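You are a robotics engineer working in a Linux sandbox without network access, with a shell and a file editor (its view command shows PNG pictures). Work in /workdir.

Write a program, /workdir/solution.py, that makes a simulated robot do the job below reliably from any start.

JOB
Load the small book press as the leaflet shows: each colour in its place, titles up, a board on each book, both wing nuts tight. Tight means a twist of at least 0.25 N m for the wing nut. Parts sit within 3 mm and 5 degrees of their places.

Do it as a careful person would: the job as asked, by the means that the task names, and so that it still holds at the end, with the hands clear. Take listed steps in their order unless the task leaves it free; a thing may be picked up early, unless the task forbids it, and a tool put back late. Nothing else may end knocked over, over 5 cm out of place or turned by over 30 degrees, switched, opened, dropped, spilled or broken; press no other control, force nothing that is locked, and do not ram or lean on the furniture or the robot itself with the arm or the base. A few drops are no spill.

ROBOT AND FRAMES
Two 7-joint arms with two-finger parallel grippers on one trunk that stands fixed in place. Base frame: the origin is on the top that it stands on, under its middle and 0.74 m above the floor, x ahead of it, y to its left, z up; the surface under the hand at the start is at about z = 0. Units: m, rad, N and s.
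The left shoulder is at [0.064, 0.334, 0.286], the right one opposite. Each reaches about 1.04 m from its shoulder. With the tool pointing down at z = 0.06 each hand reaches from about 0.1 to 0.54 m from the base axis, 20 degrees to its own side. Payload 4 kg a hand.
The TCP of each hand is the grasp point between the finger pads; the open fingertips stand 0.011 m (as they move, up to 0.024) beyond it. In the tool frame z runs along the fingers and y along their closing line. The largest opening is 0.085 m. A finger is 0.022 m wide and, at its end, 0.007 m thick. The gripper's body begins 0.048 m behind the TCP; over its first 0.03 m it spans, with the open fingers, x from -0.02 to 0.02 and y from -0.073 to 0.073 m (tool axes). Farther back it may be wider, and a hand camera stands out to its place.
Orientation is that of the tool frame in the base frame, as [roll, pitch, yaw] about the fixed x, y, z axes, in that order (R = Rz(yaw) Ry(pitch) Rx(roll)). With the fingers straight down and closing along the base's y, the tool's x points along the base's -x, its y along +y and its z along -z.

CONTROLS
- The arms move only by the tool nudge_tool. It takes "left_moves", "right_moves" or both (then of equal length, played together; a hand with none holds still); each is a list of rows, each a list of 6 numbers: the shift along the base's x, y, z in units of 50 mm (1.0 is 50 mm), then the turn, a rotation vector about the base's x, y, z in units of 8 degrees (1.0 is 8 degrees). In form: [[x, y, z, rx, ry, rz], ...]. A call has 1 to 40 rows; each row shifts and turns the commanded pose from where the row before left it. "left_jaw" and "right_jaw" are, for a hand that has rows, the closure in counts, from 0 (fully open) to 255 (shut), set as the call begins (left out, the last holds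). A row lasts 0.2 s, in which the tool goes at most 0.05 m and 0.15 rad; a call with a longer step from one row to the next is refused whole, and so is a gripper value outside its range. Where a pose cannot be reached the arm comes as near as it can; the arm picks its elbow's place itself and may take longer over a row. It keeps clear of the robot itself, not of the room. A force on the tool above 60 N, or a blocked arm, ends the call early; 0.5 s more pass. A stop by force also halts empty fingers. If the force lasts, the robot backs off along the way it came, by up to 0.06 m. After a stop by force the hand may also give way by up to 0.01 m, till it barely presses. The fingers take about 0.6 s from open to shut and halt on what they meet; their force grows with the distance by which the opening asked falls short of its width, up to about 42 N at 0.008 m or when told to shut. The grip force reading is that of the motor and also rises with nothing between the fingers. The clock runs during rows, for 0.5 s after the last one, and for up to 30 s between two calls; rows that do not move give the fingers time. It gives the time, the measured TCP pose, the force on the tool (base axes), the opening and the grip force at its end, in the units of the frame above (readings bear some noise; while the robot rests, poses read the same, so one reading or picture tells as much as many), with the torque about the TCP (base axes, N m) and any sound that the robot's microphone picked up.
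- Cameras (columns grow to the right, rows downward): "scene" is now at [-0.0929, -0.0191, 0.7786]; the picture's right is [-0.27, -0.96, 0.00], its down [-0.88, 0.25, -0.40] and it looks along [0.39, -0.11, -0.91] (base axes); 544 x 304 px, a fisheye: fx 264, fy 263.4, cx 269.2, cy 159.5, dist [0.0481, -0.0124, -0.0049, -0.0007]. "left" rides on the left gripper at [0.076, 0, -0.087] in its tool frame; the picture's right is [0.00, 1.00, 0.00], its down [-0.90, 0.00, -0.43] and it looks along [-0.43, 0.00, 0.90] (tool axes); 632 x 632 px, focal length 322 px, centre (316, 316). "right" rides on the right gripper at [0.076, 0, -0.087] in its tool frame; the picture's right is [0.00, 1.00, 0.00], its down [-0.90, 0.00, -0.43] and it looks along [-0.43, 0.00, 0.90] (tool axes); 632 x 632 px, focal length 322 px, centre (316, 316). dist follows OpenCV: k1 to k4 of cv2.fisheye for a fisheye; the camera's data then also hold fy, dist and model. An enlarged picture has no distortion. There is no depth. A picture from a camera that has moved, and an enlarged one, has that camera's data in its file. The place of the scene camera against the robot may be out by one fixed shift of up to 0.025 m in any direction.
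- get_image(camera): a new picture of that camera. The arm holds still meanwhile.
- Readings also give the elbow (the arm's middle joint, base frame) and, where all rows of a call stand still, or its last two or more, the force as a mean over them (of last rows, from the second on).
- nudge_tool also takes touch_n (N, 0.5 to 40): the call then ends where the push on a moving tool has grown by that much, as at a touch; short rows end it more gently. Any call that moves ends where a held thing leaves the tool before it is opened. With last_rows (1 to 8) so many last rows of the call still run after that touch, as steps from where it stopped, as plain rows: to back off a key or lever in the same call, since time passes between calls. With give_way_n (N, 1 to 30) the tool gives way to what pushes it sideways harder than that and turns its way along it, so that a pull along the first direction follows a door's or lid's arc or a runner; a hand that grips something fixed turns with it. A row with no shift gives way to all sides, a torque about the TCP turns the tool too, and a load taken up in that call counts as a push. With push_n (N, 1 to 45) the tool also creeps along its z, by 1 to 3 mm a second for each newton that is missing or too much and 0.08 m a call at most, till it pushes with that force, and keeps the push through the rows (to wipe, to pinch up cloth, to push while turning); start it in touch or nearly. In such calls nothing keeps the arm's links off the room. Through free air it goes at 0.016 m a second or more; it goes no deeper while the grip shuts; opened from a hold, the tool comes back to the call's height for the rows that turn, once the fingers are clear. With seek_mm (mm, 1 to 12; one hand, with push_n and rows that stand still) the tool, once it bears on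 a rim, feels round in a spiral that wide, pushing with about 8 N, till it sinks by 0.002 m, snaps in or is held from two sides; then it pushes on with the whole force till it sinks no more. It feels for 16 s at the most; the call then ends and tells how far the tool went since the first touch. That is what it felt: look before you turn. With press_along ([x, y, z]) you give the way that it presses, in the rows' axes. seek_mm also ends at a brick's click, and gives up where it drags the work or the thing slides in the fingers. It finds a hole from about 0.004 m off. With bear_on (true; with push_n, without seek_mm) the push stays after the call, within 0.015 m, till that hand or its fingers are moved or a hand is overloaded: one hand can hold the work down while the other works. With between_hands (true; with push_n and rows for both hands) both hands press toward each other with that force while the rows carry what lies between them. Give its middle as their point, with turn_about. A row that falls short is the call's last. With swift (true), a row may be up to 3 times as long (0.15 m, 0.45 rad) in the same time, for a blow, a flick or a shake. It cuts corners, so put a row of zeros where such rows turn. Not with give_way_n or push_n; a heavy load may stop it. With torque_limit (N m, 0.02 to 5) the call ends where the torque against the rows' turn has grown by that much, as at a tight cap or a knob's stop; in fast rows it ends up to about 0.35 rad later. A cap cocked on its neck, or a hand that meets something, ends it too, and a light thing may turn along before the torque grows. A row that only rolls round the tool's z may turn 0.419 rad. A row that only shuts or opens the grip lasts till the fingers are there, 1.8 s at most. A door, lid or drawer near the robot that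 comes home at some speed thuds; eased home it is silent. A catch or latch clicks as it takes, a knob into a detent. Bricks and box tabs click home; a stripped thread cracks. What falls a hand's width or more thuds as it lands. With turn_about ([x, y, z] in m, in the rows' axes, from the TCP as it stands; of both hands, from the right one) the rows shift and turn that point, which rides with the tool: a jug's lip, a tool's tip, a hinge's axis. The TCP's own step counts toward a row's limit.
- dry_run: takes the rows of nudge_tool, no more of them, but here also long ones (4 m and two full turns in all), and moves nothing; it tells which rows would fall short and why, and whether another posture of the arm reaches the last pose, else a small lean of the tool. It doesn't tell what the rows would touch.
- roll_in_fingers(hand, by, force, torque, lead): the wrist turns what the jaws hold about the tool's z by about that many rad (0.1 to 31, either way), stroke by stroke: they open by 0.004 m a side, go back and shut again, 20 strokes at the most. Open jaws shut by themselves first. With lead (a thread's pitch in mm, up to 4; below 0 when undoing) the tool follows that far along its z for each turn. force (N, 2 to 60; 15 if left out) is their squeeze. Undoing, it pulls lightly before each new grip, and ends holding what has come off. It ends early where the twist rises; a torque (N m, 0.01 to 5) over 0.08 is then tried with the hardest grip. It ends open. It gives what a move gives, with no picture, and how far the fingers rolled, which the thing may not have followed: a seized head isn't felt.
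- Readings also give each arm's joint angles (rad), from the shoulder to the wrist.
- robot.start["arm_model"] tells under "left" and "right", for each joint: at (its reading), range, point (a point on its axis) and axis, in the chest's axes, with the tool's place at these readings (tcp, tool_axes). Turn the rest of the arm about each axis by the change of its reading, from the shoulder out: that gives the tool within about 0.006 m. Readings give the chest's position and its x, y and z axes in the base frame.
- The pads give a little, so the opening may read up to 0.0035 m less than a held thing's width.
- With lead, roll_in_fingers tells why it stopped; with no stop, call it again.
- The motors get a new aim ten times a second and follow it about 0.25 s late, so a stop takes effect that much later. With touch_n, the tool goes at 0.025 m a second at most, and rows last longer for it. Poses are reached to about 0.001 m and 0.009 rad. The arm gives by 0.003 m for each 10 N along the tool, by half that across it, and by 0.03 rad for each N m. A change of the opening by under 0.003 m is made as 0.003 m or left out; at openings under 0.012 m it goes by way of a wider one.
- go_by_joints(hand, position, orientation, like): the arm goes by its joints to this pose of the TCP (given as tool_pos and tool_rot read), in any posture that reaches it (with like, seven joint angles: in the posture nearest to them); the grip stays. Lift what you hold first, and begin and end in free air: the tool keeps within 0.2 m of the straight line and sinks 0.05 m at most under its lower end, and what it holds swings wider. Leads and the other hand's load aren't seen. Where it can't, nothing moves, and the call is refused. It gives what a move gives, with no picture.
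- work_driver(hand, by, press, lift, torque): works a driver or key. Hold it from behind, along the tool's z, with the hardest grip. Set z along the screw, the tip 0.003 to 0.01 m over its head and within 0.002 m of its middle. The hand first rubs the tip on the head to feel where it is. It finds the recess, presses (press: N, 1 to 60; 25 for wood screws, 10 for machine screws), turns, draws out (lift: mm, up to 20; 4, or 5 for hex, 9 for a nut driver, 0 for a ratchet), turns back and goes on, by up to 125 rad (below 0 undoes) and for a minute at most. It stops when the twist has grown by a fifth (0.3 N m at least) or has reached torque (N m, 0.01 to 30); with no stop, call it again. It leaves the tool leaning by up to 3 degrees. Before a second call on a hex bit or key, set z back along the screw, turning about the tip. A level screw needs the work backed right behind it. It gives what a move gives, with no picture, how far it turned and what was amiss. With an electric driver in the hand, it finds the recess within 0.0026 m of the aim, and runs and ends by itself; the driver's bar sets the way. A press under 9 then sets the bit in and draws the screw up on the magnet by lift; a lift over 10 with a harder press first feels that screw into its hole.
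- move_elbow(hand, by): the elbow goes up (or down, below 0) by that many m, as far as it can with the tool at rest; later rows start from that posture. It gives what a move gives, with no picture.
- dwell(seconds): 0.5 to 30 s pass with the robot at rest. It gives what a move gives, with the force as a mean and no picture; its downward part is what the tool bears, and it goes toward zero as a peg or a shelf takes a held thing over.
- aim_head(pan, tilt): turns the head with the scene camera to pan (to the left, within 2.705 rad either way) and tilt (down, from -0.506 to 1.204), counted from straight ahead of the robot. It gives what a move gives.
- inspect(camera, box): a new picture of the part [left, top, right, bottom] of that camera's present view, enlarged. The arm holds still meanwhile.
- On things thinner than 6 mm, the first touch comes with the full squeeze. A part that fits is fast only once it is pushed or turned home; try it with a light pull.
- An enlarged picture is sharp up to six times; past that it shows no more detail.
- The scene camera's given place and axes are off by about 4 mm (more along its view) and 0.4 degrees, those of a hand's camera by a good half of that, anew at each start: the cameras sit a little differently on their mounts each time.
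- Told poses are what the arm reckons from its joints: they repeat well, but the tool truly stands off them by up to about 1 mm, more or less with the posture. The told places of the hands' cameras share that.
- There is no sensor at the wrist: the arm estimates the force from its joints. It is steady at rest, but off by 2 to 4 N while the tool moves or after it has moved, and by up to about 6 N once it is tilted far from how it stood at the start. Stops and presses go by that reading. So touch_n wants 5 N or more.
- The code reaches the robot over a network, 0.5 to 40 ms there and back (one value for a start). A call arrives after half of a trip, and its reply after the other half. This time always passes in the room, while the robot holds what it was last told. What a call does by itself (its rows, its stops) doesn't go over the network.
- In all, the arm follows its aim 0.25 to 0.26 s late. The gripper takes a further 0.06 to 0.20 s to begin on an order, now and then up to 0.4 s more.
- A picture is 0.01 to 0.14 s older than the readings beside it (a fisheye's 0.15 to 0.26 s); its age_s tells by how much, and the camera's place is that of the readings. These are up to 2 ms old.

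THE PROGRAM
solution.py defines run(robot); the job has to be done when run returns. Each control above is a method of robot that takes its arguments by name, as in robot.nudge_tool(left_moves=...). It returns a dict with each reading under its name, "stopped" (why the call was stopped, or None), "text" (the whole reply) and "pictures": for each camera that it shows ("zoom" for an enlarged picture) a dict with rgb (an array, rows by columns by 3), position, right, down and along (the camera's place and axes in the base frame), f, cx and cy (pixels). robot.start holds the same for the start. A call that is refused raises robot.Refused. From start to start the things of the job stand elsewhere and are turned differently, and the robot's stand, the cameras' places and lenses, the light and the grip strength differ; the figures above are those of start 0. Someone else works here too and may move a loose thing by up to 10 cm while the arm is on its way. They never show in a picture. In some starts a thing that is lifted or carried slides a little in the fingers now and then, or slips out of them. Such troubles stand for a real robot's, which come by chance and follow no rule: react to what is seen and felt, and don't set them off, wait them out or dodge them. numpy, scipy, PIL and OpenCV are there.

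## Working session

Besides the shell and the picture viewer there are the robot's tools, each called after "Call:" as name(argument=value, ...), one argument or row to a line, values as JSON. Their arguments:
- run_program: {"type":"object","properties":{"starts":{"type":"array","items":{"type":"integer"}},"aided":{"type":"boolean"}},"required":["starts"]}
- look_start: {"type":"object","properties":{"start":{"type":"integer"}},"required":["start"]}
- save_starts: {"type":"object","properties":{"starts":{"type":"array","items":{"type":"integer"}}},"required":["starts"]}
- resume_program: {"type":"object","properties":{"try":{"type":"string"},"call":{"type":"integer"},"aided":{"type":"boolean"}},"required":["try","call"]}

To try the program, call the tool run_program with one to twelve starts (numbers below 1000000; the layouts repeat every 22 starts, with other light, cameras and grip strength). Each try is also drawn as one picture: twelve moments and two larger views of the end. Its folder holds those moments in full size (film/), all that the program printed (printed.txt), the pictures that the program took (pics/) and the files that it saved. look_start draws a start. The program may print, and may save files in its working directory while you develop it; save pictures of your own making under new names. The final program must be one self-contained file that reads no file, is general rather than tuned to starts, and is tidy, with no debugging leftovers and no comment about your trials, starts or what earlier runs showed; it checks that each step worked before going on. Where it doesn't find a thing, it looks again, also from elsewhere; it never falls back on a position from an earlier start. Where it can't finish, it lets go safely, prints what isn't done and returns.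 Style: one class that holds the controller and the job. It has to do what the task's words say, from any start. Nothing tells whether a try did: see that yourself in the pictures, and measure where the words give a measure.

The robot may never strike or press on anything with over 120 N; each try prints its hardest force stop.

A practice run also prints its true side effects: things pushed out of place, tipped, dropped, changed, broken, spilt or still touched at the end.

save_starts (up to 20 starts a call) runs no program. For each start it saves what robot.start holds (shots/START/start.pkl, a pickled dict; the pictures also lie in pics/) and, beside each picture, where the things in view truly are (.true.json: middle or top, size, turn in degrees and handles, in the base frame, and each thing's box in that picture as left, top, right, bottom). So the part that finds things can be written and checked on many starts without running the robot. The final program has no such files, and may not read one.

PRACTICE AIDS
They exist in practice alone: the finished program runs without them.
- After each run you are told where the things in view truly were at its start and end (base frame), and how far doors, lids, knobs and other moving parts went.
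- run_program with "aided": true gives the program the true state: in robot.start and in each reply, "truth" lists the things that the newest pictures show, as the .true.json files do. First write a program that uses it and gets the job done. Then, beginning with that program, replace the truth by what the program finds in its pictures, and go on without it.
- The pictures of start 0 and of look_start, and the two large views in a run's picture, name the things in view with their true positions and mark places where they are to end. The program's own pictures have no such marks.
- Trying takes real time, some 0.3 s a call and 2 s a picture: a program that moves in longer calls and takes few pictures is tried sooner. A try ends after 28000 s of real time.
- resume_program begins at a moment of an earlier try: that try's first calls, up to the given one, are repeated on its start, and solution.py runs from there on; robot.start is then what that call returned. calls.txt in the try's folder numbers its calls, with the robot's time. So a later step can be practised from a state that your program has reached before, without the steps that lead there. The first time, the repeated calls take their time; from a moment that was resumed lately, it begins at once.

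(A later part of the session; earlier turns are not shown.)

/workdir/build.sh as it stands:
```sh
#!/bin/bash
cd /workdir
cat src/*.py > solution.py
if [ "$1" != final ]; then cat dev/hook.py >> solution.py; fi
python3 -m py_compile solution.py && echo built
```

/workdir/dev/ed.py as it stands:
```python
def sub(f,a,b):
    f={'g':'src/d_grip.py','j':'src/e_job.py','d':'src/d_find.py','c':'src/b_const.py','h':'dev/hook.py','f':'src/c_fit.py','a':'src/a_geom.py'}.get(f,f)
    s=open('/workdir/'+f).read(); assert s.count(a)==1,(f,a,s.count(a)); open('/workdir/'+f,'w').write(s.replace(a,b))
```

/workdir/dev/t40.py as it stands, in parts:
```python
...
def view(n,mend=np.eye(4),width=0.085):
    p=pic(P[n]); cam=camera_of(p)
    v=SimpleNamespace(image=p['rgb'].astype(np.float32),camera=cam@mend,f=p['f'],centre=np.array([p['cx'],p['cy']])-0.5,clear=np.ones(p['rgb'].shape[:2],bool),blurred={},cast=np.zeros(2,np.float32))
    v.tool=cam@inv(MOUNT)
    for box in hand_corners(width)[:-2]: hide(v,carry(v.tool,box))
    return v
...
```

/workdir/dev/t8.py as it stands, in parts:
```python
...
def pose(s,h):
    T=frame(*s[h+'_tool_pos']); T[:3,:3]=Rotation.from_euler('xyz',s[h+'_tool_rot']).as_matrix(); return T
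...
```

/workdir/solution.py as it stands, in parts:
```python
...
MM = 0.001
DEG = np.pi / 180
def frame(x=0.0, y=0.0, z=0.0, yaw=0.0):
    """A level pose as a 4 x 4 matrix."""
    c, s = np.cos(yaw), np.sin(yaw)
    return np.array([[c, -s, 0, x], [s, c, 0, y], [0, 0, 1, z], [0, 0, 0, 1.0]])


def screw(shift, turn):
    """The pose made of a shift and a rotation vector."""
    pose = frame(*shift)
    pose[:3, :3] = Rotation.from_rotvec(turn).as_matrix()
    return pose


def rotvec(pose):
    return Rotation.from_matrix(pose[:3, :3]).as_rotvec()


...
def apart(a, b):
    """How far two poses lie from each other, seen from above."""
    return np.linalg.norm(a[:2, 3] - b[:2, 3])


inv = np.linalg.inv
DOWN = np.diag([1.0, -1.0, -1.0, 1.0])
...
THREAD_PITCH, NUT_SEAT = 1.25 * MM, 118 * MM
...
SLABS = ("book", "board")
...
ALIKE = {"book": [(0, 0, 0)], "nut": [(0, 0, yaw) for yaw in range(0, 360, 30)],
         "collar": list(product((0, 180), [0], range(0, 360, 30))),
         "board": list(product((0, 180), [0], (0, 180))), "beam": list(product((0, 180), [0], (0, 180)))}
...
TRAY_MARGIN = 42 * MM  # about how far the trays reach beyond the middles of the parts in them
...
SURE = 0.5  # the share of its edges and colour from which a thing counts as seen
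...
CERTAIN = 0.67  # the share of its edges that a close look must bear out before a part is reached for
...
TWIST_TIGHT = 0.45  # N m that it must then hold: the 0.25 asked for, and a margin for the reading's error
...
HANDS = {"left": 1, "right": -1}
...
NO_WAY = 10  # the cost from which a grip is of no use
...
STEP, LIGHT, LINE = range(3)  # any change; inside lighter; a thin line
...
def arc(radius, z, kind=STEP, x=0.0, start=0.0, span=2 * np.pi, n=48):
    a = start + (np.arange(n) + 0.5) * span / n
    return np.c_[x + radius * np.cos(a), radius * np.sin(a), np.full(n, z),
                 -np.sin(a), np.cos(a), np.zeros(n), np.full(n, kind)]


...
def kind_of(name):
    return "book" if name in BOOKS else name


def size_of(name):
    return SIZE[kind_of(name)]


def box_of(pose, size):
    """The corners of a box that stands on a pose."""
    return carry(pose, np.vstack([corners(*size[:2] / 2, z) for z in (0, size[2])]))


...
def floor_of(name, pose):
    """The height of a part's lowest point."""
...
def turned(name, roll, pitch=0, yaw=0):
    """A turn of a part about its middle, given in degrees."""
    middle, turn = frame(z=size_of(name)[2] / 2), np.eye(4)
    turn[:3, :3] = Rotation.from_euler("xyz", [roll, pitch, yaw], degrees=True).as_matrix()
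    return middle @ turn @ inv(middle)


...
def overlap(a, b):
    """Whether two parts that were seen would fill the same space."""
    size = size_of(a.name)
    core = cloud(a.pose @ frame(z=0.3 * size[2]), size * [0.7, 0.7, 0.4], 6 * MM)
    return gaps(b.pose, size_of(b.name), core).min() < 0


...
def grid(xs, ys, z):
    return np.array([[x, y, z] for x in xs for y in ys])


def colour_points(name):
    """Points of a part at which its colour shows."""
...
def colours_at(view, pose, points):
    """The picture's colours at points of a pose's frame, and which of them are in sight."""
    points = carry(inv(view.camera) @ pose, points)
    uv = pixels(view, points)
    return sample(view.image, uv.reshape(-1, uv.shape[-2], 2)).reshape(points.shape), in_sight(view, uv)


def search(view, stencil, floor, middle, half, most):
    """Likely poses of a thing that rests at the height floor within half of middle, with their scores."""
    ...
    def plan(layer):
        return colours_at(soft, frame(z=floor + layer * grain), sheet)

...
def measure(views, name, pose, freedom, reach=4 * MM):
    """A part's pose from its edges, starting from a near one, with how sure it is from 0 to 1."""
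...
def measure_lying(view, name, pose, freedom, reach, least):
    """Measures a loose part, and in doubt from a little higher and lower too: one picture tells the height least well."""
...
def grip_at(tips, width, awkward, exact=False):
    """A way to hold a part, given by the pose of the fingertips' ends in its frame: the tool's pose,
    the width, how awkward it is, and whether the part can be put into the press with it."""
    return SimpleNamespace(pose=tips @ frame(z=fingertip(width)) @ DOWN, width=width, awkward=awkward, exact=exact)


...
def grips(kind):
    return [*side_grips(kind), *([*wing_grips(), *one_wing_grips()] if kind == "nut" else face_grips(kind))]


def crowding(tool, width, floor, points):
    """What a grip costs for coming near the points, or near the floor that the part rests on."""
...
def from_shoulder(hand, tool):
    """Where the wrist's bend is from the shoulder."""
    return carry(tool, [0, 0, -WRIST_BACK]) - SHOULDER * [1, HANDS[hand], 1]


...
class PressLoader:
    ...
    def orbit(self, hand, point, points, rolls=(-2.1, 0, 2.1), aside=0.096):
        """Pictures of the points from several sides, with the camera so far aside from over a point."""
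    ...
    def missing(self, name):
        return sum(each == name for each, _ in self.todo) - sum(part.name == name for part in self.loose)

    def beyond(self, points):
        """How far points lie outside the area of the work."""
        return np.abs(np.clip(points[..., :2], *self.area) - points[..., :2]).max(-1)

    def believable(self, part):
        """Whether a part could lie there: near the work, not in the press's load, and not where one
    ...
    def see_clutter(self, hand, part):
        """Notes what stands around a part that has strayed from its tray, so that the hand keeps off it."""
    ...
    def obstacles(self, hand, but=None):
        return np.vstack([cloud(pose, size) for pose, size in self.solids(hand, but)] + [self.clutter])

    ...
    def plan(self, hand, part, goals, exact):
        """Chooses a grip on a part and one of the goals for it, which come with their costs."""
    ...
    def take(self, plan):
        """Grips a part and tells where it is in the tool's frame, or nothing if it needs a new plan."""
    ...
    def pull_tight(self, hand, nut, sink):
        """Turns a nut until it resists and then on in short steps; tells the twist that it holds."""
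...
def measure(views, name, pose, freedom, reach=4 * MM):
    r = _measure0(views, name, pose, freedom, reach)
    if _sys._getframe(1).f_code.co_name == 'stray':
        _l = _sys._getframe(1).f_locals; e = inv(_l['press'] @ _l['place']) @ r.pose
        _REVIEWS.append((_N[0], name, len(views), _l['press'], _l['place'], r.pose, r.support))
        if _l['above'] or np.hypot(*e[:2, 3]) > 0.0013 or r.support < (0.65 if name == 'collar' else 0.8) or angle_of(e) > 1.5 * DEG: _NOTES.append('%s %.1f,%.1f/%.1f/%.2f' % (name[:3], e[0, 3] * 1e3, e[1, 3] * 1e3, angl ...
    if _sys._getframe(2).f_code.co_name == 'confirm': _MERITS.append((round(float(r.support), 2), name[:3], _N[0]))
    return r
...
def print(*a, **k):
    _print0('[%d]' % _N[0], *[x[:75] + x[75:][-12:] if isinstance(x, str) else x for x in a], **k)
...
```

```bash
cd /workdir && ./build.sh final && python - <<'E'
import ast,re
from collections import Counter
src=open('solution.py').read(); T=ast.parse(src)
used=Counter()
for n in ast.walk(T):
    if isinstance(n,ast.Name) and isinstance(n.ctx,ast.Load): used[n.id]+=1
    if isinstance(n,ast.Attribute) and isinstance(n.ctx,ast.Load): used[n.attr]+=1
for n in ast.walk(T):
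    if isinstance(n,(ast.FunctionDef,ast.ClassDef)) and not used[n.name]: print('unused def',n.name)
    if isinstance(n,ast.Attribute) and isinstance(n.ctx,ast.Store) and not used[n.attr]: print('unused attr',n.attr)
    if isinstance(n,(ast.Import,ast.ImportFrom)):
        for a in n.names:
            if not used[a.asname or a.name]: print('unused import',a.name)
for n in T.body:
    if isinstance(n,ast.Assign):
        for t in ast.walk(n.targets[0]):
            if isinstance(t,ast.Name) and not used[t.id]: print('unused const',t.id)
for f in ast.walk(T):
    if isinstance(f,ast.FunctionDef):
        st={n.id for n in ast.walk(f) if isinstance(n,ast.Name) and isinstance(n.ctx,ast.Store)}|{a.arg for a in f.args.args}
        ld={n.id for n in ast.walk(f) if isinstance(n,ast.Name) and isinstance(n.ctx,ast.Load)}
        if st-ld-{'_','self'}: print(f.name,st-ld-{'_','self'})
L=src.split('\n'); print(len(L),'lines; >120:',sum(len(l)>120 for l in L),'>130:',sum(len(l)>130 for l in L),'max',max(map(len,L)))
for i,l in enumerate(L):
    if len(l)>120: print(i+1,len(l),l.strip()[:150])
print([l.strip() for l in L if re.search(r'open\(|pickle|truth|trial|\brun \d|start \d',l)])
E
```

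```text
built
unused def __init__
cover_model {'eye'}
1788 lines; >120: 28 >130: 8 max 139
228 121 response = np.select([kind == STEP, kind == LIGHT], [np.sqrt((change ** 2).mean(-1)), change.mean(-1)], ridge - 0.01)
497 125 return np.vstack([arc(7.5 * MM, 8 * MM, n=6)[:, :3], grid(np.array([-20, -17, -14, 14, 17, 20]) * MM, [0], 18 * MM)])
549 132 soft = SimpleNamespace(**{**vars(view), "image": cv2.GaussianBlur(view.image, (0, 0), max(0.4 * grain * view.f / eye[2], 0.3))})
565 121 return [np.where(seen, np.maximum(power[k] - 0.7 * power[k - 4], 0) / (power[k] + 0.03), 0.15) for k in range(8)]
610 124 shared, total = (cv2.GaussianBlur(each.mean(-1), (0, 0), 3) for each in (common ** 2, np.mean(np.square(tones), 0)))
672 134 rgb, seen = colours_at(view, pose, np.vstack([np.clip(edges, inset - half, half - inset) + middle for inset in (1 * MM, 2 * MM)]))
701 122 return [pivot @ screw([3 * MM * x, 0, 3 * MM * z], [0, 0.04 * swing, 0]) @ inv(pivot) @ held for x, z, swing in steps]
722 122 """Measures a loose part, and in doubt from a little higher and lower too: one picture tells the height least well."""
809 127 spans = {"collar": [(yaw, x) for yaw in range(0, 180, 30)], "beam": [(0, y)], "nut": [(0, y)]}.get(kind, [(90, x), (0, y)])
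810 124 offsets = (0, -10, 10, -20, 20) if kind in SLABS else (8, 20) if kind == "beam" else (0,)  # a beam's hole stays in view
815 139 tips = turned(kind, roll) @ frame(yaw=(yaw + end) * DEG) @ screw([(offset - 10 * slant * steep) * MM, 0, rise], [0, lean * DEG, 0])
825 133 yield grip_at(screw([0, 0, z / 2], [0, 0, yaw * DEG]) @ screw([0, 0, 0], [roll * DEG, 0, 0]) @ frame(z=edge - 11 * MM), z, 2)
831 128 for end, skew, lean, aside, depth in product((90, 270), (0, -7, 7, -14, 14), range(0, 360, 15), (0, -4, 4), (4, 6, 7.5, 9)):
1007 123 self.aim[hand] = screw(self.aim[hand][:3, 3] + row[:3], row[3:]) @ screw([0, 0, 0], rotvec(self.aim[hand]))
1095 121 self.state = self.robot.go_by_joints(hand=hand, position=goal[:3, 3].tolist(), orientation=[np.pi, 0, 0],
1217 131 parts.append(measure_lying(view, guess.name, guess.pose, [0.005, 0.005, 0.002, 0.01, 0.01, 0.15], 3 * MM, CERTAIN))
1241 139 if part.merit > SURE and self.missing(name) > 0 and self.believable(part) and not any(overlap(part, each) for each in checked):
1243 129 views = self.orbit(hand, np.clip(part.pose[:2, 3], *self.area), box_of(part.pose, size_of(name) + 0.01), (1, -1))
1244 127 part = max((measure(views, name, part.pose @ turned(name, *turn), [0.005, 0.005, 0.005, 0.1, 0.1, 0.1], 3 * MM)
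1319 134 if cost < NO_WAY and not any(apart(take, each) < 0.045 and abs(take[:3, 1] @ each[:3, 1]) > 0.9 for each in self.blocked):
1388 125 freedom = np.r_[0.005 - 0.002 * closing, 0.002, 0.012 + 0.04 * closing, {"nut": 0.1, "collar": 1e-6}.get(name, 0.03)]
1450 124 if crowding(target @ inv(held), self.errand.width, floor_of(name, target) - 2 * MM, self.obstacles(hand)) >= NO_WAY:
1564 132 plans = (self.plan(hand, part, [(self.press[hand] @ place @ turned(name, *turn), 0) for turn in ALIKE[kind_of(name)]], True)
1613 121 """Turns a nut stroke by stroke until it has sunk so far (or risen, below 0) or resists, and keeps hold of it."""
1657 130 tight_in_a_row = tight_in_a_row + 1 if self.pull_tight(hand, nut, max(gap, 0) + THREAD_PITCH) > TWIST_TIGHT else 0
1688 127 hand = min(HANDS, key=lambda hand: max(abs(np.linalg.norm(from_shoulder(hand, self.press[hand] @ place @ DOWN)) - 0.45)
1713 122 grouped = [part.pose for part in self.loose if sum(apart(part.pose, each.pose) < 0.13 for each in self.loose) > 1]
1732 124 """After a setback or a rearranging: lets go, looks where the part has got to, and checks the press and its load."""
[]
```

```bash
cd /workdir && cp solution.py old/sol_before_wrap.py && python - <<'E'
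import sys; sys.path.insert(0,'dev')
from ed import sub
sub('f','''    response = np.select([kind == STEP, kind == LIGHT], [np.sqrt((change ** 2).mean(-1)), change.mean(-1)], ridge - 0.01)
''','''    response = np.select([kind == STEP, kind == LIGHT], [np.sqrt((change ** 2).mean(-1)), change.mean(-1)],
                         ridge - 0.01)
''')
sub('d','''        return np.vstack([arc(7.5 * MM, 8 * MM, n=6)[:, :3], grid(np.array([-20, -17, -14, 14, 17, 20]) * MM, [0], 18 * MM)])
''','''        wings = grid(np.array([-20, -17, -14, 14, 17, 20]) * MM, [0], 18 * MM)
        return np.vstack([arc(7.5 * MM, 8 * MM, n=6)[:, :3], wings])
''')
sub('d','''    soft = SimpleNamespace(**{**vars(view), "image": cv2.GaussianBlur(view.image, (0, 0), max(0.4 * grain * view.f / eye[2], 0.3))})
''','''    soft = SimpleNamespace(**vars(view))
    soft.image = cv2.GaussianBlur(view.image, (0, 0), max(0.4 * grain * view.f / eye[2], 0.3))
''')
sub('d','''        return [np.where(seen, np.maximum(power[k] - 0.7 * power[k - 4], 0) / (power[k] + 0.03), 0.15) for k in range(8)]
''','''        return [np.where(seen, np.maximum(power[k] - 0.7 * power[k - 4], 0) / (power[k] + 0.03), 0.15)
                for k in range(8)]
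''')
sub('d','''        shared, total = (cv2.GaussianBlur(each.mean(-1), (0, 0), 3) for each in (common ** 2, np.mean(np.square(tones), 0)))
''','''        shared, total = (cv2.GaussianBlur(each.mean(-1), (0, 0), 3)
                         for each in (common ** 2, np.mean(np.square(tones), 0)))
''')
sub('d','''    rgb, seen = colours_at(view, pose, np.vstack([np.clip(edges, inset - half, half - inset) + middle for inset in (1 * MM, 2 * MM)]))
''','''    rim = np.vstack([np.clip(edges, inset - half, half - inset) + middle for inset in (1 * MM, 2 * MM)])
    rgb, seen = colours_at(view, pose, rim)
''')
sub('d','''    return [pivot @ screw([3 * MM * x, 0, 3 * MM * z], [0, 0.04 * swing, 0]) @ inv(pivot) @ held for x, z, swing in steps]
''','''    return [pivot @ screw([3 * MM * x, 0, 3 * MM * z], [0, 0.04 * swing, 0]) @ inv(pivot) @ held
            for x, z, swing in steps]
''')
sub('d','''    """Measures a loose part, and in doubt from a little higher and lower too: one picture tells the height least well."""
''','''    """Measures a loose part, in doubt from a little higher and lower too: one picture tells the height least well."""
''')
sub('g','''    spans = {"collar": [(yaw, x) for yaw in range(0, 180, 30)], "beam": [(0, y)], "nut": [(0, y)]}.get(kind, [(90, x), (0, y)])
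    offsets = (0, -10, 10, -20, 20) if kind in SLABS else (8, 20) if kind == "beam" else (0,)  # a beam's hole stays in view
''','''    if kind in SLABS:
        spans, offsets = [(90, x), (0, y)], (0, -10, 10, -20, 20)
    elif kind == "beam":
        spans, offsets = [(0, y)], (8, 20)  # off its middle, so that a hole stays in view
    elif kind == "collar":
        spans, offsets = [(yaw, x) for yaw in range(0, 180, 30)], (0,)
    else:
        spans, offsets = [(0, y)], (0,)
''')
sub('g','''        tips = turned(kind, roll) @ frame(yaw=(yaw + end) * DEG) @ screw([(offset - 10 * slant * steep) * MM, 0, rise], [0, lean * DEG, 0])
''','''        tips = (turned(kind, roll) @ frame(yaw=(yaw + end) * DEG)
                @ screw([(offset - 10 * slant * steep) * MM, 0, rise], [0, lean * DEG, 0]))
''')
sub('g','''        yield grip_at(screw([0, 0, z / 2], [0, 0, yaw * DEG]) @ screw([0, 0, 0], [roll * DEG, 0, 0]) @ frame(z=edge - 11 * MM), z, 2)
''','''        axes = screw([0, 0, z / 2], [0, 0, yaw * DEG]) @ screw([0, 0, 0], [roll * DEG, 0, 0])
        yield grip_at(axes @ frame(z=edge - 11 * MM), z, 2)
''')
sub('g','''    for end, skew, lean, aside, depth in product((90, 270), (0, -7, 7, -14, 14), range(0, 360, 15), (0, -4, 4), (4, 6, 7.5, 9)):
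''','''    for end, skew, lean, aside, depth in product((90, 270), (0, -7, 7, -14, 14), range(0, 360, 15),
                                                 (0, -4, 4), (4, 6, 7.5, 9)):
''')
sub('j','''                self.aim[hand] = screw(self.aim[hand][:3, 3] + row[:3], row[3:]) @ screw([0, 0, 0], rotvec(self.aim[hand]))
''','''                aim = self.aim[hand]
                self.aim[hand] = screw(aim[:3, 3] + row[:3], row[3:]) @ screw([0, 0, 0], rotvec(aim))
''')
sub('j','''                self.state = self.robot.go_by_joints(hand=hand, position=goal[:3, 3].tolist(), orientation=[np.pi, 0, 0],
                                                     like=[-heading, 0.1, 0, 1.95, 0, 1.1, heading])
''','''                self.state = self.robot.go_by_joints(
                    hand=hand, position=goal[:3, 3].tolist(), orientation=[np.pi, 0, 0],
                    like=[-heading, 0.1, 0, 1.95, 0, 1.1, heading])
''')
sub('j','''                parts.append(measure_lying(view, guess.name, guess.pose, [0.005, 0.005, 0.002, 0.01, 0.01, 0.15], 3 * MM, CERTAIN))
''','''                freedom = [0.005, 0.005, 0.002, 0.01, 0.01, 0.15]
                parts.append(measure_lying(view, guess.name, guess.pose, freedom, 3 * MM, CERTAIN))
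''')
sub('j','''            if part.merit > SURE and self.missing(name) > 0 and self.believable(part) and not any(overlap(part, each) for each in checked):
                checked.append(part)
                views = self.orbit(hand, np.clip(part.pose[:2, 3], *self.area), box_of(part.pose, size_of(name) + 0.01), (1, -1))
                part = max((measure(views, name, part.pose @ turned(name, *turn), [0.005, 0.005, 0.005, 0.1, 0.1, 0.1], 3 * MM)
                            for turn in product((0, -9, 9), repeat=2)), key=lambda each: each.support)
                if part.support > CERTAIN and part.merit > SURE:  # it outranks older sightings in its place
                    self.loose = [each for each in self.loose if not overlap(part, each)] + [part]
                    if self.beyond(box_of(part.pose, size_of(name))).max() > TRAY_MARGIN:
                        self.see_clutter(hand, part)
''','''            if (part.merit > SURE and self.missing(name) > 0 and self.believable(part)
                    and not any(overlap(part, each) for each in checked)):
                checked.append(part)
                self.check_sighting(hand, name, part.pose)

    def check_sighting(self, hand, name, pose):
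        """Looks closely at what may be a lost part. If it is one, it outranks older sightings in its place."""
        views = self.orbit(hand, np.clip(pose[:2, 3], *self.area), box_of(pose, size_of(name) + 0.01), (1, -1))
        part = max((measure(views, name, pose @ turned(name, *turn), [0.005, 0.005, 0.005, 0.1, 0.1, 0.1], 3 * MM)
                    for turn in product((0, -9, 9), repeat=2)), key=lambda each: each.support)
        if part.support > CERTAIN and part.merit > SURE:
            self.loose = [each for each in self.loose if not overlap(part, each)] + [part]
            if self.beyond(box_of(part.pose, size_of(name))).max() > TRAY_MARGIN:
                self.see_clutter(hand, part)
''')
sub('j','''            if cost < NO_WAY and not any(apart(take, each) < 0.045 and abs(take[:3, 1] @ each[:3, 1]) > 0.9 for each in self.blocked):
''','''            if cost < NO_WAY and not any(apart(take, each) < 0.045 and abs(take[:3, 1] @ each[:3, 1]) > 0.9
                                         for each in self.blocked):
''')
sub('j','''        freedom = np.r_[0.005 - 0.002 * closing, 0.002, 0.012 + 0.04 * closing, {"nut": 0.1, "collar": 1e-6}.get(name, 0.03)]
''','''        swivel = {"nut": 0.1, "collar": 1e-6}.get(name, 0.03)
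        freedom = np.r_[0.005 - 0.002 * closing, 0.002, 0.012 + 0.04 * closing, swivel]
''')
sub('j','''        if crowding(target @ inv(held), self.errand.width, floor_of(name, target) - 2 * MM, self.obstacles(hand)) >= NO_WAY:
''','''        floor = floor_of(name, target) - 2 * MM
        if crowding(target @ inv(held), self.errand.width, floor, self.obstacles(hand)) >= NO_WAY:
''')
sub('j','''        plans = (self.plan(hand, part, [(self.press[hand] @ place @ turned(name, *turn), 0) for turn in ALIKE[kind_of(name)]], True)
''','''        turns = [turned(name, *turn) for turn in ALIKE[kind_of(name)]]
        plans = (self.plan(hand, part, [(self.press[hand] @ place @ turn, 0) for turn in turns], exact=True)
''')
sub('j','''        """Turns a nut stroke by stroke until it has sunk so far (or risen, below 0) or resists, and keeps hold of it."""
''','''        """Turns a nut stroke by stroke until it has sunk so far (or risen, below 0) or resists; keeps hold of it."""
''')
sub('j','''                tight_in_a_row = tight_in_a_row + 1 if self.pull_tight(hand, nut, max(gap, 0) + THREAD_PITCH) > TWIST_TIGHT else 0
''','''                twist = self.pull_tight(hand, nut, max(gap, 0) + THREAD_PITCH)
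                tight_in_a_row = tight_in_a_row + 1 if twist > TWIST_TIGHT else 0
''')
sub('j','''        hand = min(HANDS, key=lambda hand: max(abs(np.linalg.norm(from_shoulder(hand, self.press[hand] @ place @ DOWN)) - 0.45)
                                               for _, place in nuts))
''','''        hand = min(HANDS, key=lambda hand: max(
            abs(np.linalg.norm(from_shoulder(hand, self.press[hand] @ place @ DOWN)) - 0.45) for _, place in nuts))
''')
sub('j','''        grouped = [part.pose for part in self.loose if sum(apart(part.pose, each.pose) < 0.13 for each in self.loose) > 1]
''','''        grouped = [part.pose for part in self.loose
                   if sum(apart(part.pose, each.pose) < 0.13 for each in self.loose) > 1]
''')
sub('j','''        """After a setback or a rearranging: lets go, looks where the part has got to, and checks the press and its load."""
''','''        """After a setback or a rearranging: lets go, looks for the part, and checks the press and its load."""
''')
E
cat dev/ed.py | head -12; ./build.sh final; awk 'length>120' solution.py; python - <<'E'
import importlib.util, numpy as np
def load(p):
    s=importlib.util.spec_from_file_location('m',p); m=importlib.util.module_from_spec(s); s.loader.exec_module(m); return m
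a,b=load('/workdir/old/sol_before_wrap.py'),load('/workdir/solution.py')
for k in a.SIZE:
    A,B=a.grips(k),b.grips(k)
    print(k,len(A),len(B),all(np.allclose(x.pose,y.pose) and x.awkward==y.awkward and x.width==y.width and x.exact==y.exact for x,y in zip(A,B)), np.allclose(a.colour_points(k),b.colour_points(k)))
E
```

```text
def sub(f,a,b):
    f={'g':'src/d_grip.py','j':'src/e_job.py','d':'src/d_find.py','c':'src/b_const.py','h':'dev/hook.py','f':'src/c_fit.py','a':'src/a_geom.py'}.get(f,f)
    s=open('/workdir/'+f).read(); assert s.count(a)==1,(f,a,s.count(a)); open('/workdir/'+f,'w').write(s.replace(a,b))
built
book 1048 1048 True True
board 1048 1048 True True
beam 212 212 True True
collar 648 648 True True
nut 1940 1940 True True
```

```bash
cd /workdir && cp -r src old/src_1335 && cp solution.py old/final_a.py && grep -c "development hooks" solution.py; md5sum solution.py
```

```text
0
3ba4d6f485853cd1b01ab2e3c9056bbb  solution.py
```

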